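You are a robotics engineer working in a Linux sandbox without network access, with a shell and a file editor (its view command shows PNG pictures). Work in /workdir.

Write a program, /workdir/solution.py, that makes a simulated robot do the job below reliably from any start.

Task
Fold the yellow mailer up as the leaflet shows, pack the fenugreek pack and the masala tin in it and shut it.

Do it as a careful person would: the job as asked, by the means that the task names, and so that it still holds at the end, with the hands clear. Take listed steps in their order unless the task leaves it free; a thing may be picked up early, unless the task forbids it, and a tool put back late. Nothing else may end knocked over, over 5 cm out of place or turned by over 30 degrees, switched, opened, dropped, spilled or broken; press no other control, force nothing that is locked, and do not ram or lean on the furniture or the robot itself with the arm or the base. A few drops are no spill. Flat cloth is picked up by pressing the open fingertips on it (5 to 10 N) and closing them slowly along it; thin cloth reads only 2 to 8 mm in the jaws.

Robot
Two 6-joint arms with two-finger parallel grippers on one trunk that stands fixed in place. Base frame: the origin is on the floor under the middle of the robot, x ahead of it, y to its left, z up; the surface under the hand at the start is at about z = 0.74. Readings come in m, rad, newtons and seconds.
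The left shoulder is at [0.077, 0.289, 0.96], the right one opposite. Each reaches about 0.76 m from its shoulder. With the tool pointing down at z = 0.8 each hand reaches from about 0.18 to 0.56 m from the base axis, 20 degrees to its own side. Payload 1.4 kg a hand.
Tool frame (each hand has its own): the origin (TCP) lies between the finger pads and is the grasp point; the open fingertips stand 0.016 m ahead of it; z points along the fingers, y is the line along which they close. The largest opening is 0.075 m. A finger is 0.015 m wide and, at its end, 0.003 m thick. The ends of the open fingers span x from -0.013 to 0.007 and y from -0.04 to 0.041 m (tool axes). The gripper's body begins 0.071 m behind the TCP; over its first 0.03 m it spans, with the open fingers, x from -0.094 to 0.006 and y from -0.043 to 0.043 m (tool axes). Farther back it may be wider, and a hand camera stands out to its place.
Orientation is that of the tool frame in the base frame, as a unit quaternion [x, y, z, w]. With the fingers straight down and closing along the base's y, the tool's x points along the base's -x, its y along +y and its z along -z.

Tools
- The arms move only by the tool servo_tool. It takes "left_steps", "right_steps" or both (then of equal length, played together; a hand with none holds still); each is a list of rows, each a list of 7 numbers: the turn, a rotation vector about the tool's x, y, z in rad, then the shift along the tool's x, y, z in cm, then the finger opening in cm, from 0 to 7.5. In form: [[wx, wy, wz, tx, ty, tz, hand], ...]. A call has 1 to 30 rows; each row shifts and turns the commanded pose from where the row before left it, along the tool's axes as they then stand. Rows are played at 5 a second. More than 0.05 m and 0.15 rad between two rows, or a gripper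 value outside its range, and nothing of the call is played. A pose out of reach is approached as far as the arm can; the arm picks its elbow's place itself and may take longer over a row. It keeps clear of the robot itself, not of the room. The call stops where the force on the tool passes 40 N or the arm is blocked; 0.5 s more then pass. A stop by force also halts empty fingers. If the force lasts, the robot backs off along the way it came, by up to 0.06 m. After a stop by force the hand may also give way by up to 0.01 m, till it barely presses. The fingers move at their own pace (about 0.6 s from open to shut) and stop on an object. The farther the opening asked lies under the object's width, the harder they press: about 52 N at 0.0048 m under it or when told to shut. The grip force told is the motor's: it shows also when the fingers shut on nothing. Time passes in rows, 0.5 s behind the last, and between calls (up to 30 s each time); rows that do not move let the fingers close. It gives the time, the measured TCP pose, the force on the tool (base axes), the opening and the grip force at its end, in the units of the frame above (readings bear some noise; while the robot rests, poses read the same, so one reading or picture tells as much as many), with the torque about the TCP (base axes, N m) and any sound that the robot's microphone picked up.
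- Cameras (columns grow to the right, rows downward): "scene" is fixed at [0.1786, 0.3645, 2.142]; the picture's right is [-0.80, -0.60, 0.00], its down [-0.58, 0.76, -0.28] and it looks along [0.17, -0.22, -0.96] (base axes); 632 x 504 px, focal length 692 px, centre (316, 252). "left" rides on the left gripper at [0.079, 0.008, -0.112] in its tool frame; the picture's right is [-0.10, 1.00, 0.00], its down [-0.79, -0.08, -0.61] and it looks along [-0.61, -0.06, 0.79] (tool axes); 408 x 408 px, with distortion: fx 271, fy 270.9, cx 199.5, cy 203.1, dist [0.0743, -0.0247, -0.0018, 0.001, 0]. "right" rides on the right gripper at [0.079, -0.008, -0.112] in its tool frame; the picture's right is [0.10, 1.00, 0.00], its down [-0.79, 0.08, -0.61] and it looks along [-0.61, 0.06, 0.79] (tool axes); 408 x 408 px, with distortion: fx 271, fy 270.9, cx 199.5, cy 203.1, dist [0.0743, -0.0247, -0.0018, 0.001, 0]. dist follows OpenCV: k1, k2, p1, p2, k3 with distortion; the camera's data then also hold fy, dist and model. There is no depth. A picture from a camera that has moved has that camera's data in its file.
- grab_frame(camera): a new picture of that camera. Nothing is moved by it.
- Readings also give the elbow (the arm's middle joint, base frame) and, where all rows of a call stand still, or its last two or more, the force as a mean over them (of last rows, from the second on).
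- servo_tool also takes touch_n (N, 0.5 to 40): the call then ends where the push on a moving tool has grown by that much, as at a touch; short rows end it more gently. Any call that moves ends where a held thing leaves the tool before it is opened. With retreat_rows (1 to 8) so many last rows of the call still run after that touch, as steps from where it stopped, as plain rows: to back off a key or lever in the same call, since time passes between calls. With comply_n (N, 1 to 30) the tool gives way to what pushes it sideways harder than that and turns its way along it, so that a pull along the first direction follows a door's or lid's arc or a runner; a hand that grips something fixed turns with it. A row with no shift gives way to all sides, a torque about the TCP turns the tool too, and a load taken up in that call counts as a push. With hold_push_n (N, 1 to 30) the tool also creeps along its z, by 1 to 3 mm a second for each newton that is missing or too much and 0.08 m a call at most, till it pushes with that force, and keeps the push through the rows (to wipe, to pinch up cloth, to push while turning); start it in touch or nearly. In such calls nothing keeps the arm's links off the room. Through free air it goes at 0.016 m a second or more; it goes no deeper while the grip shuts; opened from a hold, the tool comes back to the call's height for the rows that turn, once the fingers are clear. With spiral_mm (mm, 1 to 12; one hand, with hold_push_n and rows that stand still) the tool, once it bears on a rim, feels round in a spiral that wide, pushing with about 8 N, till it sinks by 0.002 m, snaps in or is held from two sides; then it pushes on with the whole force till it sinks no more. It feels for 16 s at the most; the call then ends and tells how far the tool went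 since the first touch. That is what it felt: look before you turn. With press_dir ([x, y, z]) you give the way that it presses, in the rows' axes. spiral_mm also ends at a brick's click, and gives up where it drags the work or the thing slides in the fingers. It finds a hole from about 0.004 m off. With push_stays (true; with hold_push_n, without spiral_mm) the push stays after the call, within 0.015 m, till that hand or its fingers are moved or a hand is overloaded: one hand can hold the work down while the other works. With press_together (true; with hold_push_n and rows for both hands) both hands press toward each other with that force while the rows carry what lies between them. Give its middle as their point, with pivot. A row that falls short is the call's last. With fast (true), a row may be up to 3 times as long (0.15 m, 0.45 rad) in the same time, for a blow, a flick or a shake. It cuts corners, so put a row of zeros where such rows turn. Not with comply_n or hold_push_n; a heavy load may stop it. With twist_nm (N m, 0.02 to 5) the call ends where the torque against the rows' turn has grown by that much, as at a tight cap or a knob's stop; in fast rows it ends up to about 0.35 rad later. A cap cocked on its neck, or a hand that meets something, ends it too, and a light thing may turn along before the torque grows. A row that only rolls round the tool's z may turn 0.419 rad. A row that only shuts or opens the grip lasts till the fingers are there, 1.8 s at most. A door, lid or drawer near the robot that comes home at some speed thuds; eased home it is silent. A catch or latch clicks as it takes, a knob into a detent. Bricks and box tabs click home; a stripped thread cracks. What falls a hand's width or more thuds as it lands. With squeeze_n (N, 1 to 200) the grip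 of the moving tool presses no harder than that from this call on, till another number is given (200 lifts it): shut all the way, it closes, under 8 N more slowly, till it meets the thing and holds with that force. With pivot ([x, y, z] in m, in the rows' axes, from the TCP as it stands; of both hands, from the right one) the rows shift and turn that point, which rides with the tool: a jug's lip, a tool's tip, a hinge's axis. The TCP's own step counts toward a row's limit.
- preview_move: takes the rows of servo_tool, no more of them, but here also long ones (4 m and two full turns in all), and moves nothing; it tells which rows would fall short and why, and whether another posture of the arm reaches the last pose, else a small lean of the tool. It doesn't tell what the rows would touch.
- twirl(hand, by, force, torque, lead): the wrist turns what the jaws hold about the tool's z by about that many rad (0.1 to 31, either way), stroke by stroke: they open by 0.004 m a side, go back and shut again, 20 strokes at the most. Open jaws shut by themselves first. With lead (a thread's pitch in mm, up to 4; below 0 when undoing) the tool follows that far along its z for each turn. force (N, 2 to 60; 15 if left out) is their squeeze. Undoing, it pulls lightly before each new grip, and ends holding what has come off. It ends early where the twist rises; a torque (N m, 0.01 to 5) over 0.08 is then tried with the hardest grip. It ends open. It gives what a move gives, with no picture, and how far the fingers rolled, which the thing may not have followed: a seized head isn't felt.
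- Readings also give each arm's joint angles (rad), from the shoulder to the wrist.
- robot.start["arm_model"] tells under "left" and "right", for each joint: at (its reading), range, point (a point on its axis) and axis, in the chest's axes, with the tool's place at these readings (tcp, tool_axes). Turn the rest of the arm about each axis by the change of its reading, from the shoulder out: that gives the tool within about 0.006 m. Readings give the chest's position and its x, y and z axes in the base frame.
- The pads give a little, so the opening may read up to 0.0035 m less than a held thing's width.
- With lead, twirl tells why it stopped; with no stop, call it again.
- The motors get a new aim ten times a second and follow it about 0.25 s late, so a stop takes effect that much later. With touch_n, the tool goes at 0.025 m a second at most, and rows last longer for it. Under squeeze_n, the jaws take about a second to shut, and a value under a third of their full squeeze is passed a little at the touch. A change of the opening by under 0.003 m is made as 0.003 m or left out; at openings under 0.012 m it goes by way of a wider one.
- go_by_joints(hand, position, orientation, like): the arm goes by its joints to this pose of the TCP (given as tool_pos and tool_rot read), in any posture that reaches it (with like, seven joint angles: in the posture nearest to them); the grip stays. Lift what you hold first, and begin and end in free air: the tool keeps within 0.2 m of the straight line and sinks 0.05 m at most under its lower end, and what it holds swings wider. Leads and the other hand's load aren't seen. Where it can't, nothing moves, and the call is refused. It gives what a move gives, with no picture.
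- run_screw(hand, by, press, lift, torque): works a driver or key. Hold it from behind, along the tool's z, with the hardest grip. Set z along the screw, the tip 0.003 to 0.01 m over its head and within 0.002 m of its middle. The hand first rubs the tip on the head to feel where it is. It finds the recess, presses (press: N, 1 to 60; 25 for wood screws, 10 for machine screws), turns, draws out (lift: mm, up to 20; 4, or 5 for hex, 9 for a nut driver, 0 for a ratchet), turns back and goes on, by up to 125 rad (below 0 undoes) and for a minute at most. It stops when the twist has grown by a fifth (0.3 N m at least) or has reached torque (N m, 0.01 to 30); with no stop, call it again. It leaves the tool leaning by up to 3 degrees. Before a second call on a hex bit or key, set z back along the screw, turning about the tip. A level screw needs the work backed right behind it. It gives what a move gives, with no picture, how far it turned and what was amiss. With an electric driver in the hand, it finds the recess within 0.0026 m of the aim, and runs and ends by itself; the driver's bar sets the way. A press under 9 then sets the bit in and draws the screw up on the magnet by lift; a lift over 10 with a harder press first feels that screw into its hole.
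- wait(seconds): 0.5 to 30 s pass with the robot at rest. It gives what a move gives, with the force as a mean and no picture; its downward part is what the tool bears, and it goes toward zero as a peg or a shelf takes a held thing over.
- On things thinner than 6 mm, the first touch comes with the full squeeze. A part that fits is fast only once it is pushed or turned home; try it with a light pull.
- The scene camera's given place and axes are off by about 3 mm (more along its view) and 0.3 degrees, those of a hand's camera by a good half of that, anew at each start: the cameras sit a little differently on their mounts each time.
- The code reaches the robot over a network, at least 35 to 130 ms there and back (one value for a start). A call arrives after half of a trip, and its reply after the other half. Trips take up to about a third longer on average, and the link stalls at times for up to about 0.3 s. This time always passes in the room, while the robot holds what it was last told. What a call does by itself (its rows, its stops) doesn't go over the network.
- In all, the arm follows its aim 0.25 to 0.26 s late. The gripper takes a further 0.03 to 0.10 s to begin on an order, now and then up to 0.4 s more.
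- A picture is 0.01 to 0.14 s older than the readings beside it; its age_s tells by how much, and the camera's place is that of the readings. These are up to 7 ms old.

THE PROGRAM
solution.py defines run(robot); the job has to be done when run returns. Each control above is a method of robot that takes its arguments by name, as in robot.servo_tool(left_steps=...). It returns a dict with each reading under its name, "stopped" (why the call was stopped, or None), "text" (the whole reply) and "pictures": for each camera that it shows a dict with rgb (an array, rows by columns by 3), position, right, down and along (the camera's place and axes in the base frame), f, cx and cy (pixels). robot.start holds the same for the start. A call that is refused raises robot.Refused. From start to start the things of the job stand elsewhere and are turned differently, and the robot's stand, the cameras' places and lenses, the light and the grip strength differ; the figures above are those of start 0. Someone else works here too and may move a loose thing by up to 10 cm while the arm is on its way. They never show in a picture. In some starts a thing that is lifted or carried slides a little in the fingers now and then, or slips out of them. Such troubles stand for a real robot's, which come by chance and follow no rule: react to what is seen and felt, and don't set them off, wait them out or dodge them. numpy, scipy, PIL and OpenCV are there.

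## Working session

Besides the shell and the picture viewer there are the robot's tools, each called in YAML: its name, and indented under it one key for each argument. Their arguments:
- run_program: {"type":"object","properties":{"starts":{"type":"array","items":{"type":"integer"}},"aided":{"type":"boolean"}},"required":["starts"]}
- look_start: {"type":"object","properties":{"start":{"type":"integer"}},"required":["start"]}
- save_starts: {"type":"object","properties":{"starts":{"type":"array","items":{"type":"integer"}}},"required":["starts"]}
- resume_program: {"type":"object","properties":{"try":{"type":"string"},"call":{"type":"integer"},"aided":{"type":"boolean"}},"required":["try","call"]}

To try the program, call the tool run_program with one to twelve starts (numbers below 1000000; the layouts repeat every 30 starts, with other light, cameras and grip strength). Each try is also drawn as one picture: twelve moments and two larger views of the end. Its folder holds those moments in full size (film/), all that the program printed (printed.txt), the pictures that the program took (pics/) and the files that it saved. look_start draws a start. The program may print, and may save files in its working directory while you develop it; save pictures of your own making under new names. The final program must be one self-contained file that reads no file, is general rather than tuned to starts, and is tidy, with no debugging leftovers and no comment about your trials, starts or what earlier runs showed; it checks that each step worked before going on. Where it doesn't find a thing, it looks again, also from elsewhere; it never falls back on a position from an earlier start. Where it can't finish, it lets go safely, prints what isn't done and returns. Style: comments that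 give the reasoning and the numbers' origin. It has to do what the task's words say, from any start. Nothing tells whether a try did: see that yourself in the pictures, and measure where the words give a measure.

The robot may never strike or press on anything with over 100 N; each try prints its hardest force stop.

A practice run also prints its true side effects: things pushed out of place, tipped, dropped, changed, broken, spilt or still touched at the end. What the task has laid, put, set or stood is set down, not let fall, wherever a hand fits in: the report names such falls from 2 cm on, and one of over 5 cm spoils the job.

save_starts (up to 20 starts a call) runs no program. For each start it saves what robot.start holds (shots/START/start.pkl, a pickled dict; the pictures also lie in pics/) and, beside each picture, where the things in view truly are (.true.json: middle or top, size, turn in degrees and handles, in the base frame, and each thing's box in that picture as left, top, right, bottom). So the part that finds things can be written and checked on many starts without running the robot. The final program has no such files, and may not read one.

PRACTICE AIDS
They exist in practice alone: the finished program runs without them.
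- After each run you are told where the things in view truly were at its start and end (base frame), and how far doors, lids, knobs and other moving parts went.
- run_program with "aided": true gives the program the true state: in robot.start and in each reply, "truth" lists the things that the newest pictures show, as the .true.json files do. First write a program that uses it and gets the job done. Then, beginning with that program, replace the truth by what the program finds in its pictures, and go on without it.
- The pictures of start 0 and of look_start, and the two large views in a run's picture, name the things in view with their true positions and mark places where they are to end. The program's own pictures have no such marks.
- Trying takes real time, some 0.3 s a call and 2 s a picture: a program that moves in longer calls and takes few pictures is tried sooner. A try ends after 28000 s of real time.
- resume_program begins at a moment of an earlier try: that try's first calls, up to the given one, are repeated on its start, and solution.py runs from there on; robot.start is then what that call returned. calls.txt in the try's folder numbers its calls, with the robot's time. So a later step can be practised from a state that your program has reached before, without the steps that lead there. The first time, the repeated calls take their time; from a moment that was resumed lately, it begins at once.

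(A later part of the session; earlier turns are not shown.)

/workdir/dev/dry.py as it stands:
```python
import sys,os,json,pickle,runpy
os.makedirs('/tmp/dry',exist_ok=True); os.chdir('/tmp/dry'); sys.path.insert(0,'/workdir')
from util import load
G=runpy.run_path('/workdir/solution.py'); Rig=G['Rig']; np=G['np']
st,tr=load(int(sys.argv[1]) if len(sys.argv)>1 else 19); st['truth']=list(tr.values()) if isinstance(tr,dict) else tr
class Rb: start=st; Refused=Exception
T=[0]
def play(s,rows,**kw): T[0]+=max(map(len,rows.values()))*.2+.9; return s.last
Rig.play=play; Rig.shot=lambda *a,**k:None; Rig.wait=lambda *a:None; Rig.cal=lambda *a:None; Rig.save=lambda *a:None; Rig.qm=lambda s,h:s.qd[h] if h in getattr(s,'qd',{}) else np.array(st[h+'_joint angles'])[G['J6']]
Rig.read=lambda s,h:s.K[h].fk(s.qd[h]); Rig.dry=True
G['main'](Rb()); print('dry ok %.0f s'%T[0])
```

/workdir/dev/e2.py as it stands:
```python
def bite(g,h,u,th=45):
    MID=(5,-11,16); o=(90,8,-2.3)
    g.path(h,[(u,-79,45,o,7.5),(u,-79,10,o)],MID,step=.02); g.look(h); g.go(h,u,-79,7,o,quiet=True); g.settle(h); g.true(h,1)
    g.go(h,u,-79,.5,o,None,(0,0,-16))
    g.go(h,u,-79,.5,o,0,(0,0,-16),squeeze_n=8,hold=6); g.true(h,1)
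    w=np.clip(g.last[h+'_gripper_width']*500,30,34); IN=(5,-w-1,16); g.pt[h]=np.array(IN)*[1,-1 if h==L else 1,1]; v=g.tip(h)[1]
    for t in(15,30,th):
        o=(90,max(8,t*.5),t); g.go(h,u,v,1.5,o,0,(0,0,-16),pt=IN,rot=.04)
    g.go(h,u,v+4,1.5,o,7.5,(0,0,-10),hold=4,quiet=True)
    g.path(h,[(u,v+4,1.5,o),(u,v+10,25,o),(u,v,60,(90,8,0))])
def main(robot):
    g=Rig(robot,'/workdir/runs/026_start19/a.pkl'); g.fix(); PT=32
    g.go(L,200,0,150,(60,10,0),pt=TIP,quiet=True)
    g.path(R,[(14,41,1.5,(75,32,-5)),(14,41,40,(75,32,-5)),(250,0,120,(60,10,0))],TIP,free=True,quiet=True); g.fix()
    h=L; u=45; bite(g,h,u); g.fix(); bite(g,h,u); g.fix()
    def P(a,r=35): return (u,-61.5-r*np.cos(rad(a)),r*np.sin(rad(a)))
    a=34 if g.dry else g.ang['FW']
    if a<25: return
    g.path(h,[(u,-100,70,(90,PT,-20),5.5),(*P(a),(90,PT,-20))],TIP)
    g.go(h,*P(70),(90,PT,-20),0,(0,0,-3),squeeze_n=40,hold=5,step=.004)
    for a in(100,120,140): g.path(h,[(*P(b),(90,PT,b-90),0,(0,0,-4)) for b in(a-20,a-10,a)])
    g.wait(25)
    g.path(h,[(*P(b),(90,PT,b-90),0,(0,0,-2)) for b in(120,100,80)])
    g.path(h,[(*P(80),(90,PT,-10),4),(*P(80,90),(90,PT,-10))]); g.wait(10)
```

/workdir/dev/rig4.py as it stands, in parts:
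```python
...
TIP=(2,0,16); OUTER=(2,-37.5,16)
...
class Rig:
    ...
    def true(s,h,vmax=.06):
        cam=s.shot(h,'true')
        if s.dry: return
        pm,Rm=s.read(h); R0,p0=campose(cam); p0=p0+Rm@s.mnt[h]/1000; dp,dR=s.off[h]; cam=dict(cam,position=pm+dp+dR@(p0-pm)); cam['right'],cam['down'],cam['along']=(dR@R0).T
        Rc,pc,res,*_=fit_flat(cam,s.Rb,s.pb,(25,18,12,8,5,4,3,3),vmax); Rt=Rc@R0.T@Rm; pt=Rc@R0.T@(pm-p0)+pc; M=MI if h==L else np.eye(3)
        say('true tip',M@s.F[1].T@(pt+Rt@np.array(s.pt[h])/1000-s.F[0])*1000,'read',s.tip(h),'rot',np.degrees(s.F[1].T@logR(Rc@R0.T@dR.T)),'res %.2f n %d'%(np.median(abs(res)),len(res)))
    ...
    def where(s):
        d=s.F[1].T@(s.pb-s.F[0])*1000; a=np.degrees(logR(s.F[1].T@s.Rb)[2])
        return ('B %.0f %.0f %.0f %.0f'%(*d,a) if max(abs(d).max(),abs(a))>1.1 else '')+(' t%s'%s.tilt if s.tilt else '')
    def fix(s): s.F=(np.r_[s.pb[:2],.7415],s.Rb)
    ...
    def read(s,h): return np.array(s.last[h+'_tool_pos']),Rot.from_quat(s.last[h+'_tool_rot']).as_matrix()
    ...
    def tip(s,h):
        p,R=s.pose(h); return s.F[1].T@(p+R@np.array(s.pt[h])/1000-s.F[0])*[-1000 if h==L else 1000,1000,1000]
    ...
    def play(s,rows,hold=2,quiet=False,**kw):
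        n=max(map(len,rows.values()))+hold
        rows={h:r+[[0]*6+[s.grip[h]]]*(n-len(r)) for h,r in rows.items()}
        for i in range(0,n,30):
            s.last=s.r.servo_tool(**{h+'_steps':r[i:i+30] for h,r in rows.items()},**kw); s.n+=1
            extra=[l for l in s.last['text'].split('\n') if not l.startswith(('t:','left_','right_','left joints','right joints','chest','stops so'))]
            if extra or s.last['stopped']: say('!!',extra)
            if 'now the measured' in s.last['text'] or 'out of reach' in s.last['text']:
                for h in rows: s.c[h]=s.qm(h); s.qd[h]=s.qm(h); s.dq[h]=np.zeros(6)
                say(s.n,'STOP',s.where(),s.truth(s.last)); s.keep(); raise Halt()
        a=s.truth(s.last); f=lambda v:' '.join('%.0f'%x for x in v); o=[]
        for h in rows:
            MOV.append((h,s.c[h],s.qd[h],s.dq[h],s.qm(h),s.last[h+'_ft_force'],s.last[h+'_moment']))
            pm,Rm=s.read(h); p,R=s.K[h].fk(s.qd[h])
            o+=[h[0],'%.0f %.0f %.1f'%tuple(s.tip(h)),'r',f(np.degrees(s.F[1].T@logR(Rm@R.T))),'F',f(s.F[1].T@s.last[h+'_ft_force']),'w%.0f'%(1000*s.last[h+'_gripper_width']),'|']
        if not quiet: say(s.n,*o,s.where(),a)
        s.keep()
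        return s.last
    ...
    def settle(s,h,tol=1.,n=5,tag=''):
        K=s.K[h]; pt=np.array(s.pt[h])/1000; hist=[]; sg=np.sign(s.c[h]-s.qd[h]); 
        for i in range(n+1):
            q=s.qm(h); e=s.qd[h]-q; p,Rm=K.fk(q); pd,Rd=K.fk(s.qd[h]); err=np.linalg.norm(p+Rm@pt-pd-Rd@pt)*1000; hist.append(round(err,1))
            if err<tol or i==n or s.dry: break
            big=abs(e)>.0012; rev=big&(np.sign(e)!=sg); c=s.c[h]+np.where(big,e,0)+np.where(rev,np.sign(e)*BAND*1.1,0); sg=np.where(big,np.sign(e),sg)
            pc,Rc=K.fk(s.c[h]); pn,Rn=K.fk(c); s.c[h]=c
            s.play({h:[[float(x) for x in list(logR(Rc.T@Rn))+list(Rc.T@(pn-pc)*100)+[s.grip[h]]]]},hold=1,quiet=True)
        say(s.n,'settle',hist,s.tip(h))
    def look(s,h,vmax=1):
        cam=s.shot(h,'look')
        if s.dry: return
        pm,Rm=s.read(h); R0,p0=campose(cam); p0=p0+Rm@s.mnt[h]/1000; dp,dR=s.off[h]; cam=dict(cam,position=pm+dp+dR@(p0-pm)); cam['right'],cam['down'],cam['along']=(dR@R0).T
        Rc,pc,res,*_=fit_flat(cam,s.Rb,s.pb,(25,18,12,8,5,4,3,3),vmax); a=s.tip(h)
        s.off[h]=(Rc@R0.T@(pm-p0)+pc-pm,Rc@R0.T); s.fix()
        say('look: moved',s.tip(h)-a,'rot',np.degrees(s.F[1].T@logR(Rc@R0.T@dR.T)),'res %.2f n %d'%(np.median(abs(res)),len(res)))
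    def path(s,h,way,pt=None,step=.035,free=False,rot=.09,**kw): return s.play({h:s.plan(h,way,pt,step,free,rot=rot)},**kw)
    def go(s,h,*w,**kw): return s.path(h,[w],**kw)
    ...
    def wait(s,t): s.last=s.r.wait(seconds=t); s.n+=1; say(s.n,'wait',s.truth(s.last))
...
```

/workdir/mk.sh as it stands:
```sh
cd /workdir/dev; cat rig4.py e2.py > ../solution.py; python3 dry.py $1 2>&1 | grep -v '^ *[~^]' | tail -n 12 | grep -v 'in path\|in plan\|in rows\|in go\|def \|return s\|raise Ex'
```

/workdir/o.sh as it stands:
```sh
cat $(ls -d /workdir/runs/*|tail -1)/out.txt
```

```bash
sh /workdir/o.sh
```

```text
13 l 48 -82 6.9 r -0 1 -0 F 1 -0 1 w75 |  
look: moved [ 6.698 -3.269  3.778] rot [0.182 0.163 0.142] res 0.27 n 84
16 settle [np.float64(1.2), np.float64(0.6)] [ 44.414 -78.929   6.498]
true tip [ 44.815 -79.099   5.937] read [ 44.414 -78.929   6.498] rot [0.171 0.045 0.014] res 0.24 n 83
18 l 46 -83 2.4 r -0 0 0 F -0 -3 27 w75 |  
19 l 46 -82 2.6 r -0 0 0 F -1 -1 27 w73 |  
true tip [ 45.415 -80.339   3.111] read [ 45.666 -81.792   2.593] rot [ 0.838 -0.036  0.046] res 0.20 n 75
21 l 44 -43 0.8 r 3 -0 -1 F -1 0 17 w32 | B 1 -3 1 0 
22 l 42 -36 -9.3 r 5 -1 -1 F -1 -1 12 w0 | B 1 -7 1 1 
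23 l 42 -39 -16.0 r 5 -1 -1 F -1 -2 12 w0 | B 1 -7 1 1 
25 l 46 -59 58.7 r 0 0 0 F 2 2 0 w75 | B 1 -6 1 1 
26 l 49 -82 7.0 r -0 1 -0 F -0 1 2 w75 |  
look: moved [-0.958 -0.782 -0.381] rot [ 0.14  -0.042  0.553] res 0.23 n 80
30 settle [np.float64(5.9), np.float64(1.4), np.float64(0.6)] [ 43.617 -78.642   7.199]
true tip [ 44.413 -78.246   6.686] read [ 43.617 -78.642   7.199] rot [0.104 0.148 0.01 ] res 0.27 n 83
32 l 44 -82 2.3 r -0 0 0 F -1 -3 25 w75 |  
!! ['stopped in row 1 (left hand): the force on the tool passed its limit at 40 N (the readings are from after the stop); the commanded pose is now the measured one']
33 STOP  
```

```bash
cd /workdir; sed -i "s/hist.append(round(err,1))/hist.append(float(round(err,1)))/; s/'w%.0f'%(1000\*s.last\[h+'_gripper_width'\]),'|'\]/'M',f(s.F[1].T@s.last[h+'_moment']*100),'w%.0f'%(1000*s.last[h+'_gripper_width']),'|']/" dev/rig4.py; python3 - <<'E'
s=open('/workdir/dev/e2.py').read()
s=s.replace("MID=(5,-11,16)","MID=(5,-22,16)").replace("u,-79,","u,-69,").replace("-69,.5,o,None,(0,0,-16)","-69,3,o,None,(0,0,-14)").replace("-69,.5,o,0,(0,0,-16)","-69,3,o,0,(0,0,-14)").replace("v,1.5,o,0,(0,0,-16)","v,4,o,0,(0,0,-14)").replace("v+4,1.5","v+4,4").replace("; g.true(h,1)","")
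s=s.replace("for t in(15,30,th)","for t in(5,15,30,th)")
s=s.replace("    g.go(L,200,0,150,(60,10,0),pt=TIP,quiet=True)\n    g.path(R,[(14,41,1.5,(75,32,-5)),(14,41,40,(75,32,-5)),(250,0,120,(60,10,0))],TIP,free=True,quiet=True); g.fix()\n","").replace("'/workdir/runs/026_start19/a.pkl'","(38,2)")
open('/workdir/dev/e2.py','w').write(s)
E
ls runs/038_start19/st; head -20 runs/038_start19/calls.txt | cut -c1-100
```

```text
11.pkl
12.pkl
13.pkl
14.pkl
15.pkl
16.pkl
17.pkl
18.pkl
19.pkl
20.pkl
21.pkl
22.pkl
23.pkl
24.pkl
25.pkl
26.pkl
27.pkl
28.pkl
29.pkl
30.pkl
31.pkl
32.pkl
33.pkl
1 2.2 s servo_tool
2 4.0 s servo_tool
3 4.1 s grab_frame
4 6.8 s servo_tool
5 6.8 s grab_frame
6 11.3 s servo_tool
7 12.5 s servo_tool
8 14.1 s servo_tool
9 16.5 s servo_tool
10 18.3 s servo_tool
11 21.7 s servo_tool
12 25.5 s servo_tool
13 29.1 s servo_tool
14 29.2 s grab_frame
15 30.5 s servo_tool
16 31.5 s servo_tool
17 31.6 s grab_frame
18 33.1 s servo_tool
19 39.9 s servo_tool
20 40.0 s grab_frame
```

```bash
cd /workdir; sed -i 's/(38,2)/(38,12)/' dev/e2.py; sh mk.sh
```

```text
dry ok 53 s
```

resume_program:
  try: "038_start19"
  call: 12
  aided: true

```text
start 19: the program ran to its end; ended at 85 s after 28 calls; force stops 0; side effects: none; picture: runs/039_start19/film.png
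truly, at the start (base frame, m): yellow mailer middle [0.354, 0.083, 0.741], turned -92.0 degrees; fenugreek pack middle [0.507, -0.314, 0.758], turned -88.0 degrees; yellow mailer inside top [0.358, 0.083, 0.743], turned -92.0 degrees; masala tin middle [0.413, -0.318, 0.758], turned -88.0 degrees; yellow mailer front wall middle [0.261, 0.086, 0.741], turned to 0.0 degrees (shut 90.0, open 0.0); yellow mailer right front ear middle [0.258, -0.042, 0.741], turned to -0.0 degrees (shut 90.0, open 0.0); yellow mailer right outer wall middle [0.35, -0.052, 0.741], turned to 0.0 degrees (shut 90.0, open 0.0); yellow mailer left front ear middle [0.266, 0.213, 0.741], turned to -0.0 degrees (shut 90.0, open 0.0); yellow mailer right inner wall middle [0.348, -0.121, 0.741], turned to 0.0 degrees (shut 90.0, open 0.0); yellow mailer right wall top middle [0.349, -0.087, 0.741], turned to 0.0 degrees (shut 90.0, open 0.0); yellow mailer left outer wall middle [0.358, 0.218, 0.741], turned to 0.0 degrees (shut 90.0, open 0.0); yellow mailer back wall middle [0.447, 0.08, 0.741], turned to -0.0 degrees (shut 90.0, open 0.0); bamboo board middle [0.46, -0.316, 0.744], turned -88.0 degrees; yellow mailer right back ear middle [0.442, -0.047, 0.741], turned to 0.0 degrees (shut 90.0, open 0.0); yellow mailer left wall top middle [0.359, 0.253, 0.741], turned to 0.0 degrees (shut 90.0, open 0.0); yellow mailer left back ear middle [0.45, 0.208, 0.741], turned to 0.0 degrees (shut 90.0, open 0.0)
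truly, at the end (base frame, m): yellow mailer middle [0.345, 0.082, 0.742], turned -91.0 degrees; fenugreek pack middle [0.507, -0.314, 0.758], turned -88.0 degrees; yellow mailer inside top [0.349, 0.082, 0.743], turned -91.0 degrees; masala tin middle [0.413, -0.318, 0.758], turned -88.0 degrees; yellow mailer front wall middle [0.253, 0.084, 0.742], turned to 0.0 degrees (shut 90.0, open 0.0); yellow mailer left front ear middle [0.256, 0.212, 0.742], turned to 0.0 degrees (shut 90.0, open 0.0); yellow mailer right inner wall middle [0.341, -0.122, 0.742], turned to 0.0 degrees (shut 90.0, open 0.0); yellow mailer left outer wall middle [0.348, 0.217, 0.742], turned to 0.0 degrees (shut 90.0, open 0.0); yellow mailer right wall top middle [0.342, -0.087, 0.742], turned to 0.0 degrees (shut 90.0, open 0.0); yellow mailer left wall top middle [0.349, 0.252, 0.742], turned to -0.0 degrees (shut 90.0, open 0.0); yellow mailer right outer wall middle [0.343, -0.052, 0.742], turned to 0.0 degrees (shut 90.0, open 0.0); yellow mailer right front ear middle [0.251, -0.043, 0.742], turned to 0.0 degrees (shut 90.0, open 0.0); yellow mailer left inner wall middle [0.35, 0.287, 0.742], turned to 0.0 degrees (shut 90.0, open 0.0); yellow mailer back wall middle [0.439, 0.081, 0.742], turned to -0.0 degrees (shut 90.0, open 0.0); yellow mailer right back ear middle [0.434, -0.047, 0.742], turned to 0.0 degrees (shut 90.0, open 0.0); yellow mailer left back ear middle [0.44, 0.208, 0.742], turned to 0.0 degrees (shut 90.0, open 0.0)
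truly, parts that move: yellow mailer front wall turns from 90 (shut) to 0 (open) degrees: 0 at the start, 0 to 7.1 on the way, 0 at the end; yellow mailer right front ear turns from 90 (shut) to 0 (open) degrees: -0 at the start, -0 to -0 on the way, 0 at the end; yellow mailer right outer wall turns from 90 (shut) to 0 (open) degrees: 0 at the start, 0 to 0 on the way, 0 at the end; yellow mailer left front ear turns from 90 (shut) to 0 (open) degrees: -0 at the start, -0 to -0 on the way, 0 at the end; yellow mailer right inner wall turns from 90 (shut) to 0 (open) degrees: 0 at the start, 0 to 0 on the way, 0 at the end; yellow mailer right wall top turns from 90 (shut) to 0 (open) degrees: 0 at the start, 0 to 0 on the way, 0 at the end; yellow mailer left outer wall turns from 90 (shut) to 0 (open) degrees: 0 at the start, 0 to 0 on the way, 0 at the end; yellow mailer back wall turns from 90 (shut) to 0 (open) degrees: -0 at the start, -0 to -0 on the way, -0 at the end
```

```bash
sh /workdir/o.sh
```

```text
13 l 47 -72 7.3 r -0 0 -0 F -1 1 2 M -6 -3 -6 w75 |  
look: moved [ 6.51  -3.692  3.277] rot [0.511 0.036 0.178] res 0.26 n 84
18 settle [1.3, 1.3, 1.4, 0.6] [ 45.36  -69.007   6.744]
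19 l 46 -73 2.7 r -1 -0 0 F 1 -2 22 M 84 5 -8 w75 |  
20 l 46 -74 2.9 r -1 -0 0 F 1 -2 22 M 74 10 -9 w61 |  
21 l 46 -65 3.6 r 0 1 -0 F -1 -2 16 M 71 12 6 w61 |  FW=6
22 l 43 -56 0.9 r 1 -0 -1 F -0 -0 12 M 18 10 2 w29 | B 1 -4 1 1 
23 l 41 -50 -8.0 r 4 -1 -1 F -0 -2 9 M 3 3 2 w0 | B 1 -8 1 1 
24 l 41 -53 -14.4 r 4 -2 -1 F 1 -3 9 M -2 2 -1 w0 | B 1 -8 1 1 
26 l 46 -65 60.1 r 0 0 0 F 1 2 -0 M -6 3 -4 w75 | B 1 -6 1 1 
27 l 47 -72 6.6 r -0 1 -0 F -1 1 1 M -7 2 -4 w75 |  
look: moved [-1.396  0.297 -0.127] rot [-0.118  0.062  0.632] res 0.26 n 79
32 settle [3.3, 2.8, 1.4, 0.3] [ 45.157 -69.369   6.869]
33 l 47 -75 2.8 r -1 -0 0 F 0 -3 21 M 77 4 -8 w75 |  
34 l 47 -71 2.8 r -0 0 0 F 1 -2 21 M 73 5 -12 w67 |  
35 l 47 -59 3.8 r 0 1 -0 F -1 -3 16 M 70 8 4 w66 |  FW=7
36 l 44 -55 1.9 r 1 0 -0 F -1 -1 13 M 30 7 4 w45 |  
37 l 42 -45 -9.7 r 3 -1 -1 F -1 -1 7 M 1 7 1 w0 | B 1 -6 1 0 
38 l 42 -48 -16.5 r 4 -1 -1 F 1 -5 8 M -3 -0 4 w0 | B 1 -6 1 0 
40 l 46 -60 59.9 r 0 0 0 F 2 2 -0 M -3 -0 -6 w75 | B 1 -3 1 0 
```

```bash
cd /workdir; cat > dev/e2.py <<'E'
import builtins
def bite(g,h,u,y,sq,pitch,t0,F=15,d=9,th=15):
    global say
    s0=say; say=lambda *a:None
    MID=(5 if pitch>2 else 2,y,16); o=(90,pitch,t0); v=-61.5+d-37.5-y
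    g.path(h,[(u,v,10,o,7.5)],MID,step=.02); g.look(h); g.go(h,u,v,7,o); g.settle(h,1.5)
    g.go(h,u,v,3,o,None,(0,0,-F)); W=lambda:round(g.last[h+'_gripper_width']*1000,1)
    g.go(h,u,v,3,o,0,(0,0,-F),squeeze_n=sq,hold=4); r=[W(),g.last[h+'_gripper_force']]
    w=np.clip(W()/2,30,35); IN=(MID[0],-w-1,16); g.pt[h]=np.array(IN)*[1,-1 if h==L else 1,1]; v=g.tip(h)[1]; r.append(round(v))
    o=(90,pitch,th); g.go(h,u,v,4,o,0,(0,0,-F),pt=IN,rot=.1,hold=0); r+=['|',W(),g.ang['FW']]
    for i in range(2):
        if W()>50: g.wait(2); r+=['|',W(),g.ang['FW']]
    g.go(h,u,v+4,4,o,7.5,(0,0,-5),hold=3)
    g.path(h,[(u,v+4,4,o),(u,v+4,12,(90,pitch,0))])
    say=s0; say(g.n,(y,sq,pitch,t0,F),*r,'rest',g.ang['FW'],g.where()); g.fix()
def main(robot):
    g=Rig(robot,(38,12)); g.fix(); g.go(L,45,-90,45,(90,8,0),pt=TIP,quiet=True)
    for p in [(-11,8,8,-2.3),(-11,14,8,-2.3),(0,14,8,-2.3),(-11,14,0,-2.3),(-11,14,20,-2.3),(-22,14,8,-2.3),(-11,20,8,-3.5),(-11,11,4,-3.5)]: bite(g,L,45,*p)
E
sh mk.sh
```

```text
dry ok 75 s
```

resume_program:
  try: "038_start19"
  call: 12
  aided: true

```text
start 19: the program ran to its end; ended at 187 s after 88 calls; force stops 0; side effects: none; picture: runs/040_start19/film.png
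truly, at the start (base frame, m): yellow mailer middle [0.354, 0.083, 0.741], turned -92.0 degrees; fenugreek pack middle [0.507, -0.314, 0.758], turned -88.0 degrees; yellow mailer inside top [0.358, 0.083, 0.743], turned -92.0 degrees; masala tin middle [0.413, -0.318, 0.758], turned -88.0 degrees; yellow mailer front wall middle [0.261, 0.086, 0.741], turned to 0.0 degrees (shut 90.0, open 0.0); yellow mailer right front ear middle [0.258, -0.042, 0.741], turned to -0.0 degrees (shut 90.0, open 0.0); yellow mailer right outer wall middle [0.35, -0.052, 0.741], turned to 0.0 degrees (shut 90.0, open 0.0); yellow mailer left front ear middle [0.266, 0.213, 0.741], turned to -0.0 degrees (shut 90.0, open 0.0); yellow mailer right inner wall middle [0.348, -0.121, 0.741], turned to 0.0 degrees (shut 90.0, open 0.0); yellow mailer right wall top middle [0.349, -0.087, 0.741], turned to 0.0 degrees (shut 90.0, open 0.0); yellow mailer left outer wall middle [0.358, 0.218, 0.741], turned to 0.0 degrees (shut 90.0, open 0.0); yellow mailer back wall middle [0.447, 0.08, 0.741], turned to -0.0 degrees (shut 90.0, open 0.0); bamboo board middle [0.46, -0.316, 0.744], turned -88.0 degrees; yellow mailer right back ear middle [0.442, -0.047, 0.741], turned to 0.0 degrees (shut 90.0, open 0.0); yellow mailer left wall top middle [0.359, 0.253, 0.741], turned to 0.0 degrees (shut 90.0, open 0.0); yellow mailer left back ear middle [0.45, 0.208, 0.741], turned to 0.0 degrees (shut 90.0, open 0.0)
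truly, at the end (base frame, m): yellow mailer middle [0.383, 0.084, 0.742], turned -94.0 degrees; fenugreek pack middle [0.507, -0.314, 0.758], turned -88.0 degrees; yellow mailer inside top [0.387, 0.083, 0.743], turned -94.0 degrees; masala tin middle [0.413, -0.318, 0.758], turned -88.0 degrees; yellow mailer front wall middle [0.291, 0.09, 0.745], turned to 7.2 degrees (shut 90.0, open 0.0); yellow mailer left front ear middle [0.3, 0.217, 0.745], turned to -0.0 degrees (shut 90.0, open 0.0); yellow mailer left outer wall middle [0.392, 0.218, 0.742], turned to 0.0 degrees (shut 90.0, open 0.0); yellow mailer right inner wall middle [0.37, -0.12, 0.742], turned to 0.0 degrees (shut 90.0, open 0.0); yellow mailer left wall top middle [0.394, 0.253, 0.742], turned to -0.0 degrees (shut 90.0, open 0.0); yellow mailer right wall top middle [0.373, -0.086, 0.742], turned to 0.0 degrees (shut 90.0, open 0.0); yellow mailer right front ear middle [0.284, -0.038, 0.745], turned to -0.0 degrees (shut 90.0, open 0.0); yellow mailer back wall middle [0.476, 0.078, 0.742], turned to -0.0 degrees (shut 90.0, open 0.0); yellow mailer right outer wall middle [0.375, -0.051, 0.742], turned to 0.0 degrees (shut 90.0, open 0.0); yellow mailer left inner wall middle [0.396, 0.287, 0.742], turned to -0.0 degrees (shut 90.0, open 0.0); yellow mailer left back ear middle [0.483, 0.205, 0.742], turned to 0.0 degrees (shut 90.0, open 0.0); yellow mailer right back ear middle [0.467, -0.049, 0.742], turned to 0.1 degrees (shut 90.0, open 0.0)
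truly, parts that move: yellow mailer front wall turns from 90 (shut) to 0 (open) degrees: 0 at the start, 0 to 25.7 on the way, 7.2 at the end; yellow mailer right front ear turns from 90 (shut) to 0 (open) degrees: -0 at the start, -0 to -0 on the way, -0 at the end; yellow mailer right outer wall turns from 90 (shut) to 0 (open) degrees: 0 at the start, 0 to 0.1 on the way, 0 at the end; yellow mailer left front ear turns from 90 (shut) to 0 (open) degrees: -0 at the start, -0 to -0 on the way, -0 at the end; yellow mailer right inner wall turns from 90 (shut) to 0 (open) degrees: 0 at the start, 0 to 0 on the way, 0 at the end; yellow mailer right wall top turns from 90 (shut) to 0 (open) degrees: 0 at the start, 0 to 0 on the way, 0 at the end; yellow mailer left outer wall turns from 90 (shut) to 0 (open) degrees: 0 at the start, 0 to 0.1 on the way, 0 at the end; yellow mailer back wall turns from 90 (shut) to 0 (open) degrees: -0 at the start, -0.1 to -0 on the way, -0 at the end
```

```bash
sh /workdir/o.sh
```

```text
25 (-11, 8, 8, -2.3, 15) 67.8 11.5 -57 | 67.3 18.1 | 67.1 18.2 | 67.1 18.3 rest 4.7 
33 (-11, 14, 8, -2.3, 15) 70.1 9.4 -56 | 41.8 5.2 rest 5.2 B -0 10 1 -1
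42 (0, 14, 8, -2.3, 15) 72.2 13.1 -55 | 49.6 5.4 rest 5.4 
53 (-11, 14, 0, -2.3, 15) 69.9 10.2 -56 | 50.5 6.4 | 9.9 6.4 rest 5.8 B -3 3 1 -1
67 (-11, 14, 20, -2.3, 15) 65.2 8.9 -61 | 61.9 22.9 | 19.6 4.6 rest 4.7 B 3 5 1 1
79 (-22, 14, 8, -2.3, 15) 67.4 11.0 -59 | 52.6 6.5 | 11.8 6.4 rest 6.2 B 1 5 1 0
89 (-11, 20, 8, -3.5, 15) 68.2 16.3 -57 | 61.0 25.7 | 59.7 22.8 | 59.7 22.8 rest 5.3 B -0 4 1 -1
100 (-11, 11, 4, -3.5, 15) 67.1 10.2 -58 | 45.2 7.2 rest 7.2 
```

```bash
cd /workdir; python3 - <<'E'
s=open('/workdir/dev/e2.py').read()
s=s.replace("d=9,th=15","d=7,th=8").replace("g.go(h,u,v,3,o,0,(0,0,-F),squeeze_n=sq,hold=4); r=[W(),g.last[h+'_gripper_force']]","g.grip[h]=6.2; g.go(h,u,v,3,o,None,(0,0,-F),squeeze_n=sq,hold=2); r=[W(),g.last[h+'_gripper_force'],round(g.last[h+'_ft_force'][2])]")
s=s.replace("g.go(h,u,v,4,o,0,(0,0,-F),pt=IN,rot=.1,hold=0); r+=['|',W(),g.ang['FW']]","g.go(h,u,v,3.5,o,None,(0,0,-F),pt=IN,rot=.05,hold=0); r+=['|',W(),g.ang['FW'],g.last[h+'_gripper_force'],round(g.last[h+'_ft_force'][2])]")
s=s.replace("for i in range(2):","for i in range(1):").replace("v+4,4,o,7.5","v,4,o,7.5").replace("[(u,v+4,4,o),(u,v+4,12","[(u,v,4,o),(u,v,12")
s=s[:s.index("    for p in [")]+"    for p in [(-11,6,8,-2.3),(-11,8,8,-2.3),(-11,11,8,-2.3),(-3,8,8,-2.3),(-3,11,8,-2.3),(-19,8,8,-2.3),(-11,8,18,-2.3),(-11,8,0,-2.3),(-11,8,8,-3.5),(-11,8,8,-1)]: bite(g,L,45,*p)\n"
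open('/workdir/dev/e2.py','w').write(s)
E
sh mk.sh
```

```text
dry ok 91 s
```

resume_program:
  try: "038_start19"
  call: 12
  aided: true

```text
start 19: the program ran to its end; ended at 168 s after 91 calls; force stops 1, the hardest at 40 N; side effects: spice mailer is still touched; picture: runs/041_start19/film.png
truly, at the start (base frame, m): yellow mailer middle [0.354, 0.083, 0.741], turned -92.0 degrees; fenugreek pack middle [0.507, -0.314, 0.758], turned -88.0 degrees; yellow mailer inside top [0.358, 0.083, 0.743], turned -92.0 degrees; masala tin middle [0.413, -0.318, 0.758], turned -88.0 degrees; yellow mailer front wall middle [0.261, 0.086, 0.741], turned to 0.0 degrees (shut 90.0, open 0.0); yellow mailer right front ear middle [0.258, -0.042, 0.741], turned to -0.0 degrees (shut 90.0, open 0.0); yellow mailer right outer wall middle [0.35, -0.052, 0.741], turned to 0.0 degrees (shut 90.0, open 0.0); yellow mailer left front ear middle [0.266, 0.213, 0.741], turned to -0.0 degrees (shut 90.0, open 0.0); yellow mailer right inner wall middle [0.348, -0.121, 0.741], turned to 0.0 degrees (shut 90.0, open 0.0); yellow mailer right wall top middle [0.349, -0.087, 0.741], turned to 0.0 degrees (shut 90.0, open 0.0); yellow mailer left outer wall middle [0.358, 0.218, 0.741], turned to 0.0 degrees (shut 90.0, open 0.0); yellow mailer back wall middle [0.447, 0.08, 0.741], turned to -0.0 degrees (shut 90.0, open 0.0); bamboo board middle [0.46, -0.316, 0.744], turned -88.0 degrees; yellow mailer right back ear middle [0.442, -0.047, 0.741], turned to 0.0 degrees (shut 90.0, open 0.0); yellow mailer left wall top middle [0.359, 0.253, 0.741], turned to 0.0 degrees (shut 90.0, open 0.0); yellow mailer left back ear middle [0.45, 0.208, 0.741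], turned to 0.0 degrees (shut 90.0, open 0.0)
truly, at the end (base frame, m): yellow mailer middle [0.355, 0.083, 0.742], turned -92.0 degrees; fenugreek pack middle [0.507, -0.314, 0.758], turned -88.0 degrees; yellow mailer inside top [0.359, 0.082, 0.743], turned -92.0 degrees; masala tin middle [0.413, -0.318, 0.758], turned -88.0 degrees; yellow mailer front wall middle [0.262, 0.085, 0.742], turned to 0.0 degrees (shut 90.0, open 0.0); yellow mailer left front ear middle [0.267, 0.213, 0.742], turned to 0.0 degrees (shut 90.0, open 0.0); yellow mailer left outer wall middle [0.359, 0.217, 0.742], turned to 0.0 degrees (shut 90.0, open 0.0); yellow mailer right inner wall middle [0.349, -0.122, 0.742], turned to -0.0 degrees (shut 90.0, open 0.0); yellow mailer left wall top middle [0.36, 0.252, 0.742], turned to -0.0 degrees (shut 90.0, open 0.0); yellow mailer right wall top middle [0.35, -0.087, 0.742], turned to -0.0 degrees (shut 90.0, open 0.0); yellow mailer right front ear middle [0.259, -0.042, 0.742], turned to 0.0 degrees (shut 90.0, open 0.0); yellow mailer right outer wall middle [0.351, -0.052, 0.742], turned to 0.0 degrees (shut 90.0, open 0.0); yellow mailer back wall middle [0.448, 0.08, 0.742], turned to -0.0 degrees (shut 90.0, open 0.0); yellow mailer left inner wall middle [0.361, 0.287, 0.742], turned to -0.0 degrees (shut 90.0, open 0.0); yellow mailer left back ear middle [0.45, 0.207, 0.742], turned to 0.0 degrees (shut 90.0, open 0.0); yellow mailer right back ear middle [0.442, -0.048, 0.742], turned to 0.0 degrees (shut 90.0, open 0.0)
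truly, parts that move: yellow mailer front wall turns from 90 (shut) to 0 (open) degrees: 0 at the start, 0 to 11.3 on the way, 0 at the end; yellow mailer right front ear turns from 90 (shut) to 0 (open) degrees: -0 at the start, -0 to -0 on the way, 0 at the end; yellow mailer right outer wall turns from 90 (shut) to 0 (open) degrees: 0 at the start, 0 to 0.1 on the way, 0 at the end; yellow mailer left front ear turns from 90 (shut) to 0 (open) degrees: -0 at the start, -0 to -0 on the way, 0 at the end; yellow mailer right inner wall turns from 90 (shut) to 0 (open) degrees: 0 at the start, 0 to 0 on the way, -0 at the end; yellow mailer right wall top turns from 90 (shut) to 0 (open) degrees: 0 at the start, 0 to 0 on the way, -0 at the end; yellow mailer left outer wall turns from 90 (shut) to 0 (open) degrees: 0 at the start, 0 to 0 on the way, 0 at the end; yellow mailer back wall turns from 90 (shut) to 0 (open) degrees: -0 at the start, -0 to -0 on the way, -0 at the end
```

```bash
sh /workdir/o.sh
```

```text
23 (-11, 6, 8, -2.3, 15) 67.4 8.8 22 -58 | 67.1 10.9 6.6 18 | 67.1 11.3 rest 0.0 
35 (-11, 8, 8, -2.3, 15) 67.4 11.5 20 -59 | 67.1 10.7 9.1 18 | 67.1 10.8 rest 0.0 
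47 (-11, 11, 8, -2.3, 15) 66.5 6.9 24 -60 | 61.9 0.0 0.1 18 | 61.9 0.0 rest 0.0 
58 (-3, 8, 8, -2.3, 15) 64.0 14.8 22 -62 | 61.9 10.5 10.7 18 | 61.9 10.6 rest 0.0 
72 (-3, 11, 8, -2.3, 15) 66.3 11.2 23 -61 | 65.9 10.6 9.1 18 | 65.9 11.1 rest 0.0 
86 (-19, 8, 8, -2.3, 15) 65.9 7.1 24 -60 | 65.7 10.3 4.9 18 | 65.7 10.4 rest 0.0 
98 (-11, 8, 18, -2.3, 15) 67.3 5.9 22 -60 | 64.8 10.7 9.8 17 | 64.8 10.7 rest 0.0 
```

```bash
cd /workdir; cat > dev/e2.py <<'E'
def bite(g,h,u,th=45,y=-11,wc=6.2,sq=6,d=7,F=15):
    MID=(5,y,16); o=(90,8,-2.3); v=-61.5+d-37.5-y; W=lambda:round(g.last[h+'_gripper_width']*1000,1)
    g.path(h,[(u,v,45,o,7.5),(u,v,10,o)],MID,step=.02,quiet=True); g.look(h,.06 if y==-11 else 1); g.go(h,u,v,7,o,quiet=True); g.settle(h,1.5)
    g.go(h,u,v,3,o,None,(0,0,-F),quiet=True)
    g.grip[h]=wc; g.go(h,u,v,3,o,None,(0,0,-F),squeeze_n=sq)
    w=np.clip(W()/2,28,35); IN=(5,-w-1,16); g.pt[h]=np.array(IN)*[1,-1 if h==L else 1,1]; v=g.tip(h)[1]
    for t in(15,30,th):
        o=(90,max(8,t*.5),t); g.go(h,u,v,3.5,o,None,(0,0,-F),pt=IN,rot=.05,hold=0)
    g.go(h,u,v,4,o,7.5,(0,0,-5),hold=3,quiet=True)
    g.path(h,[(u,v,4,o),(u,v+6,25,o),(u,v,60,(90,8,0))]); g.fix()
def main(robot):
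    g=Rig(robot,(38,12)); g.fix(); PT=32
    h=L; u=45; bite(g,h,u); bite(g,h,u,45,-25,5.4)
    def P(a,r=35): return (u,-61.5-r*np.cos(rad(a)),r*np.sin(rad(a)))
    a=34 if g.dry else g.ang['FW']
    if a<25: return
    g.path(h,[(u,-100,70,(90,PT,-20),5.5),(*P(a),(90,PT,-20))],TIP)
    g.go(h,*P(70),(90,PT,-20),0,(0,0,-3),squeeze_n=40,hold=5,step=.004)
    for a in(100,120,140): g.path(h,[(*P(b),(90,PT,b-90),0,(0,0,-4)) for b in(a-20,a-10,a)])
    g.wait(25)
    g.path(h,[(*P(b),(90,PT,b-90),0,(0,0,-2)) for b in(120,100,80)])
    g.path(h,[(*P(80),(90,PT,-10),4),(*P(80,90),(90,PT,-10))]); g.wait(10)
E
sh mk.sh
```

```text
dry ok 49 s
```

resume_program:
  try: "038_start19"
  call: 12
  aided: true

```text
start 19: the program ran to its end; ended at 75 s after 26 calls; force stops 0; side effects: none; picture: runs/042_start19/film.png
truly, at the start (base frame, m): yellow mailer middle [0.354, 0.083, 0.741], turned -92.0 degrees; fenugreek pack middle [0.507, -0.314, 0.758], turned -88.0 degrees; yellow mailer inside top [0.358, 0.083, 0.743], turned -92.0 degrees; masala tin middle [0.413, -0.318, 0.758], turned -88.0 degrees; yellow mailer front wall middle [0.261, 0.086, 0.741], turned to 0.0 degrees (shut 90.0, open 0.0); yellow mailer right front ear middle [0.258, -0.042, 0.741], turned to -0.0 degrees (shut 90.0, open 0.0); yellow mailer right outer wall middle [0.35, -0.052, 0.741], turned to 0.0 degrees (shut 90.0, open 0.0); yellow mailer left front ear middle [0.266, 0.213, 0.741], turned to -0.0 degrees (shut 90.0, open 0.0); yellow mailer right inner wall middle [0.348, -0.121, 0.741], turned to 0.0 degrees (shut 90.0, open 0.0); yellow mailer right wall top middle [0.349, -0.087, 0.741], turned to 0.0 degrees (shut 90.0, open 0.0); yellow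 mailer left outer wall middle [0.358, 0.218, 0.741], turned to 0.0 degrees (shut 90.0, open 0.0); yellow mailer back wall middle [0.447, 0.08, 0.741], turned to -0.0 degrees (shut 90.0, open 0.0); bamboo board middle [0.46, -0.316, 0.744], turned -88.0 degrees; yellow mailer right back ear middle [0.442, -0.047, 0.741], turned to 0.0 degrees (shut 90.0, open 0.0); yellow mailer left wall top middle [0.359, 0.253, 0.741], turned to 0.0 degrees (shut 90.0, open 0.0); yellow mailer left back ear middle [0.45, 0.208, 0.741], turned to 0.0 degrees (shut 90.0, open 0.0)
truly, at the end (base frame, m): yellow mailer middle [0.352, 0.083, 0.742], turned -92.0 degrees; fenugreek pack middle [0.507, -0.314, 0.758], turned -88.0 degrees; yellow mailer inside top [0.356, 0.083, 0.743], turned -92.0 degrees; masala tin middle [0.413, -0.318, 0.758], turned -88.0 degrees; yellow mailer front wall middle [0.259, 0.086, 0.743], turned to 3.0 degrees (shut 90.0, open 0.0); yellow mailer left front ear middle [0.264, 0.213, 0.743], turned to 0.0 degrees (shut 90.0, open 0.0); yellow mailer right inner wall middle [0.347, -0.121, 0.742], turned to -0.0 degrees (shut 90.0, open 0.0); yellow mailer left outer wall middle [0.356, 0.218, 0.742], turned to 0.0 degrees (shut 90.0, open 0.0); yellow mailer right wall top middle [0.347, -0.086, 0.742], turned to -0.0 degrees (shut 90.0, open 0.0); yellow mailer left wall top middle [0.357, 0.253, 0.742], turned to -0.0 degrees (shut 90.0, open 0.0); yellow mailer right outer wall middle [0.348, -0.052, 0.742], turned to 0.0 degrees (shut 90.0, open 0.0); yellow mailer right front ear middle [0.257, -0.041, 0.743], turned to 0.0 degrees (shut 90.0, open 0.0); yellow mailer left inner wall middle [0.358, 0.287, 0.742], turned to -0.0 degrees (shut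 90.0, open 0.0); yellow mailer back wall middle [0.445, 0.081, 0.742], turned to -0.0 degrees (shut 90.0, open 0.0); yellow mailer right back ear middle [0.44, -0.047, 0.742], turned to 0.0 degrees (shut 90.0, open 0.0); yellow mailer left back ear middle [0.447, 0.208, 0.742], turned to 0.0 degrees (shut 90.0, open 0.0)
truly, parts that move: yellow mailer front wall turns from 90 (shut) to 0 (open) degrees: 0 at the start, 0 to 19 on the way, 3 at the end; yellow mailer right front ear turns from 90 (shut) to 0 (open) degrees: -0 at the start, -0 to -0 on the way, 0 at the end; yellow mailer right outer wall turns from 90 (shut) to 0 (open) degrees: 0 at the start, 0 to 0 on the way, 0 at the end; yellow mailer left front ear turns from 90 (shut) to 0 (open) degrees: -0 at the start, -0 to -0 on the way, 0 at the end; yellow mailer right inner wall turns from 90 (shut) to 0 (open) degrees: 0 at the start, 0 to 0 on the way, -0 at the end; yellow mailer right wall top turns from 90 (shut) to 0 (open) degrees: 0 at the start, 0 to 0 on the way, -0 at the end; yellow mailer left outer wall turns from 90 (shut) to 0 (open) degrees: 0 at the start, 0 to 0 on the way, 0 at the end; yellow mailer back wall turns from 90 (shut) to 0 (open) degrees: -0 at the start, -0 to -0 on the way, -0 at the end
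```

```bash
sh /workdir/o.sh
```

```text
look: moved [ 6.403 -3.64   3.135] rot [0.614 0.069 0.151] res 0.31 n 81
20 settle [2.6, 2.1, 1.9, 2.6, 1.8, 0.9] [ 45.053 -80.144   6.883]
22 l 46 -82 2.3 r -0 -0 0 F -0 -2 22 M 63 -1 -7 w67 |  
23 l 45 -58 4.2 r 0 1 -0 F -1 -3 18 M 87 6 -1 w67 |  FW=18
24 l 45 -55 4.0 r 0 0 0 F -1 -2 18 M 42 8 3 w62 |  FW=1.6
25 l 45 -54 3.7 r 1 0 0 F -1 -2 16 M 25 3 1 w61 |  FW=1.6
27 l 47 -60 59.7 r -0 0 0 F 1 3 -0 M -7 -3 -1 w75 |  FW=1.6
look: moved [-0.601  0.981 -0.73 ] rot [ 0.988 -0.006 -0.006] res 0.25 n 77
31 settle [1.8, 1.2] [ 43.932 -67.665   6.879]
33 l 44 -69 2.6 r -0 -0 -0 F 0 0 22 M 68 -1 -10 w67 |  FW=1.6
34 l 45 -58 4.0 r 1 1 -0 F 1 -3 18 M 82 10 -2 w66 |  FW=19
35 l 44 -53 1.5 r 1 -0 0 F -0 -1 17 M 32 4 0 w54 | B 0 -2 1 0 FW=3.0
36 l 44 -53 0.4 r 2 -0 0 F -1 -2 17 M 24 8 1 w54 | B 0 -2 1 0 FW=3.0
38 l 46 -60 59.0 r 0 0 -0 F 2 3 -1 M -4 -0 -1 w75 | B 0 -2 1 0 FW=3.0
```

```bash
cd /workdir; python3 - <<'E'
s=open('/workdir/dev/e2.py').read()
s=s.replace("sq=6,","sq=8,").replace("o=(90,8,-2.3)","o=(90,16,-2.3)").replace("o=(90,max(8,t*.5),t)","o=(90,16,t)").replace("rot=.05,hold=0","rot=.025,hold=0").replace("for t in(15,30,th)","for t in(15,22,30,th)").replace("bite(g,h,u); bite(g,h,u,45","bite(g,h,u,40); bite(g,h,u,42").replace("(90,8,0)","(90,16,0)")
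open('/workdir/dev/e2.py','w').write(s)
E
sh mk.sh
```

```text
dry ok 55 s
```

resume_program:
  try: "038_start19"
  call: 12
  aided: true

```text
start 19: the program ran to its end; ended at 77 s after 29 calls; force stops 0; side effects: none; picture: runs/043_start19/film.png
truly, at the start (base frame, m): yellow mailer middle [0.354, 0.083, 0.741], turned -92.0 degrees; fenugreek pack middle [0.507, -0.314, 0.758], turned -88.0 degrees; yellow mailer inside top [0.358, 0.083, 0.743], turned -92.0 degrees; masala tin middle [0.413, -0.318, 0.758], turned -88.0 degrees; yellow mailer front wall middle [0.261, 0.086, 0.741], turned to 0.0 degrees (shut 90.0, open 0.0); yellow mailer right front ear middle [0.258, -0.042, 0.741], turned to -0.0 degrees (shut 90.0, open 0.0); yellow mailer right outer wall middle [0.35, -0.052, 0.741], turned to 0.0 degrees (shut 90.0, open 0.0); yellow mailer left front ear middle [0.266, 0.213, 0.741], turned to -0.0 degrees (shut 90.0, open 0.0); yellow mailer right inner wall middle [0.348, -0.121, 0.741], turned to 0.0 degrees (shut 90.0, open 0.0); yellow mailer right wall top middle [0.349, -0.087, 0.741], turned to 0.0 degrees (shut 90.0, open 0.0); yellow mailer left outer wall middle [0.358, 0.218, 0.741], turned to 0.0 degrees (shut 90.0, open 0.0); yellow mailer back wall middle [0.447, 0.08, 0.741], turned to -0.0 degrees (shut 90.0, open 0.0); bamboo board middle [0.46, -0.316, 0.744], turned -88.0 degrees; yellow mailer right back ear middle [0.442, -0.047, 0.741], turned to 0.0 degrees (shut 90.0, open 0.0); yellow mailer left wall top middle [0.359, 0.253, 0.741], turned to 0.0 degrees (shut 90.0, open 0.0); yellow mailer left back ear middle [0.45, 0.208, 0.741], turned to 0.0 degrees (shut 90.0, open 0.0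)
truly, at the end (base frame, m): yellow mailer middle [0.355, 0.083, 0.742], turned -92.0 degrees; fenugreek pack middle [0.507, -0.314, 0.758], turned -88.0 degrees; yellow mailer inside top [0.359, 0.083, 0.743], turned -92.0 degrees; masala tin middle [0.413, -0.318, 0.758], turned -88.0 degrees; yellow mailer front wall middle [0.263, 0.086, 0.745], turned to 7.3 degrees (shut 90.0, open 0.0); yellow mailer left front ear middle [0.268, 0.213, 0.745], turned to 0.0 degrees (shut 90.0, open 0.0); yellow mailer right inner wall middle [0.349, -0.121, 0.742], turned to -0.0 degrees (shut 90.0, open 0.0); yellow mailer left outer wall middle [0.359, 0.218, 0.742], turned to 0.0 degrees (shut 90.0, open 0.0); yellow mailer right wall top middle [0.35, -0.086, 0.742], turned to -0.0 degrees (shut 90.0, open 0.0); yellow mailer left wall top middle [0.36, 0.253, 0.742], turned to -0.0 degrees (shut 90.0, open 0.0); yellow mailer right outer wall middle [0.351, -0.052, 0.742], turned to 0.0 degrees (shut 90.0, open 0.0); yellow mailer right front ear middle [0.26, -0.041, 0.745], turned to 0.0 degrees (shut 90.0, open 0.0); yellow mailer left inner wall middle [0.361, 0.287, 0.742], turned to -0.0 degrees (shut 90.0, open 0.0); yellow mailer back wall middle [0.448, 0.081, 0.742], turned to -0.0 degrees (shut 90.0, open 0.0); yellow mailer right back ear middle [0.443, -0.047, 0.742], turned to 0.0 degrees (shut 90.0, open 0.0); yellow mailer left back ear middle [0.451, 0.208, 0.742], turned to 0.0 degrees (shut 90.0, open 0.0)
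truly, parts that move: yellow mailer front wall turns from 90 (shut) to 0 (open) degrees: 0 at the start, 0 to 28.5 on the way, 7.3 at the end; yellow mailer right front ear turns from 90 (shut) to 0 (open) degrees: -0 at the start, -0 to -0 on the way, 0 at the end; yellow mailer right outer wall turns from 90 (shut) to 0 (open) degrees: 0 at the start, 0 to 0 on the way, 0 at the end; yellow mailer left front ear turns from 90 (shut) to 0 (open) degrees: -0 at the start, -0 to -0 on the way, 0 at the end; yellow mailer right inner wall turns from 90 (shut) to 0 (open) degrees: 0 at the start, 0 to 0 on the way, -0 at the end; yellow mailer right wall top turns from 90 (shut) to 0 (open) degrees: 0 at the start, 0 to 0 on the way, -0 at the end; yellow mailer left outer wall turns from 90 (shut) to 0 (open) degrees: 0 at the start, 0 to 0 on the way, 0 at the end; yellow mailer back wall turns from 90 (shut) to 0 (open) degrees: -0 at the start, -0 to -0 on the way, -0 at the end
```

```bash
sh /workdir/o.sh
```

```text
look: moved [ 7.502 -3.081  3.697] rot [0.369 0.137 0.199] res 0.30 n 121
19 settle [2.3, 1.7, 1.5, 1.7, 0.6] [ 45.348 -81.151   7.59 ]
21 l 49 -85 2.3 r -0 1 -0 F -2 -2 22 M 69 6 3 w64 |  
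22 l 49 -61 4.5 r 1 1 -1 F -1 -3 19 M 89 5 -7 w63 |  FW=17
23 l 49 -60 5.0 r 0 1 0 F -1 -1 18 M 50 10 4 w61 |  FW=3
24 l 48 -60 4.9 r 0 1 -0 F -0 -2 18 M 43 7 8 w61 |  FW=3
25 l 48 -59 5.5 r 1 1 0 F -0 -2 17 M 35 10 0 w60 |  FW=3
27 l 46 -65 59.6 r -0 0 -0 F 0 3 -1 M -5 1 -7 w75 |  FW=3
look: moved [ 0.257  0.708 -1.053] rot [ 1.65  -0.078 -0.051] res 0.32 n 115
33 settle [1.6, 2.1, 2.0, 1.2] [ 44.531 -67.93    6.068]
35 l 49 -70 1.8 r -0 1 0 F -0 -1 21 M 70 6 -8 w65 |  FW=3
36 l 48 -60 3.9 r 1 1 -1 F -2 -3 17 M 80 6 -1 w64 |  FW=21
37 l 48 -59 4.2 r 0 1 -1 F -1 -2 18 M 76 7 -5 w64 |  FW=28
38 l 44 -57 1.0 r 1 0 0 F -1 -1 16 M 32 10 1 w52 |  FW=7
39 l 44 -57 0.5 r 1 -0 -0 F -1 -2 16 M 24 1 4 w52 |  FW=7
41 l 46 -63 60.3 r -0 0 0 F 1 2 -1 M -5 -0 0 w75 |  FW=7
```

```bash
cd /workdir; python3 - <<'E'
s=open('/workdir/dev/e2.py').read()
a=s.index("    for t in(15,22"); b=s.index("    g.go(h,u,v,4,o,7.5")
s=s[:a]+"""    for t,sq in th:
        o=(90,16,t); g.go(h,u,v,3.5,o,None,(0,0,-F),pt=IN,rot=.03,hold=0,squeeze_n=sq); say('   grip',g.last[h+'_gripper_force'])
    if dwell: g.wait(dwell)
"""+s[b:]
s=s.replace("d=7,F=15","d=7,F=16,dwell=0").replace("bite(g,h,u,40); bite(g,h,u,42,-25,5.4)","bite(g,h,u,[(13,8)],wc=5.8,dwell=30); bite(g,h,u,[(10,9),(20,13),(30,13),(40,13)],-20,5.4); bite(g,h,u,[(10,9),(25,12),(42,12)],-25,5.)")
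open('/workdir/dev/e2.py','w').write(s)
E
sh mk.sh
```

```text
dry ok 63 s
```

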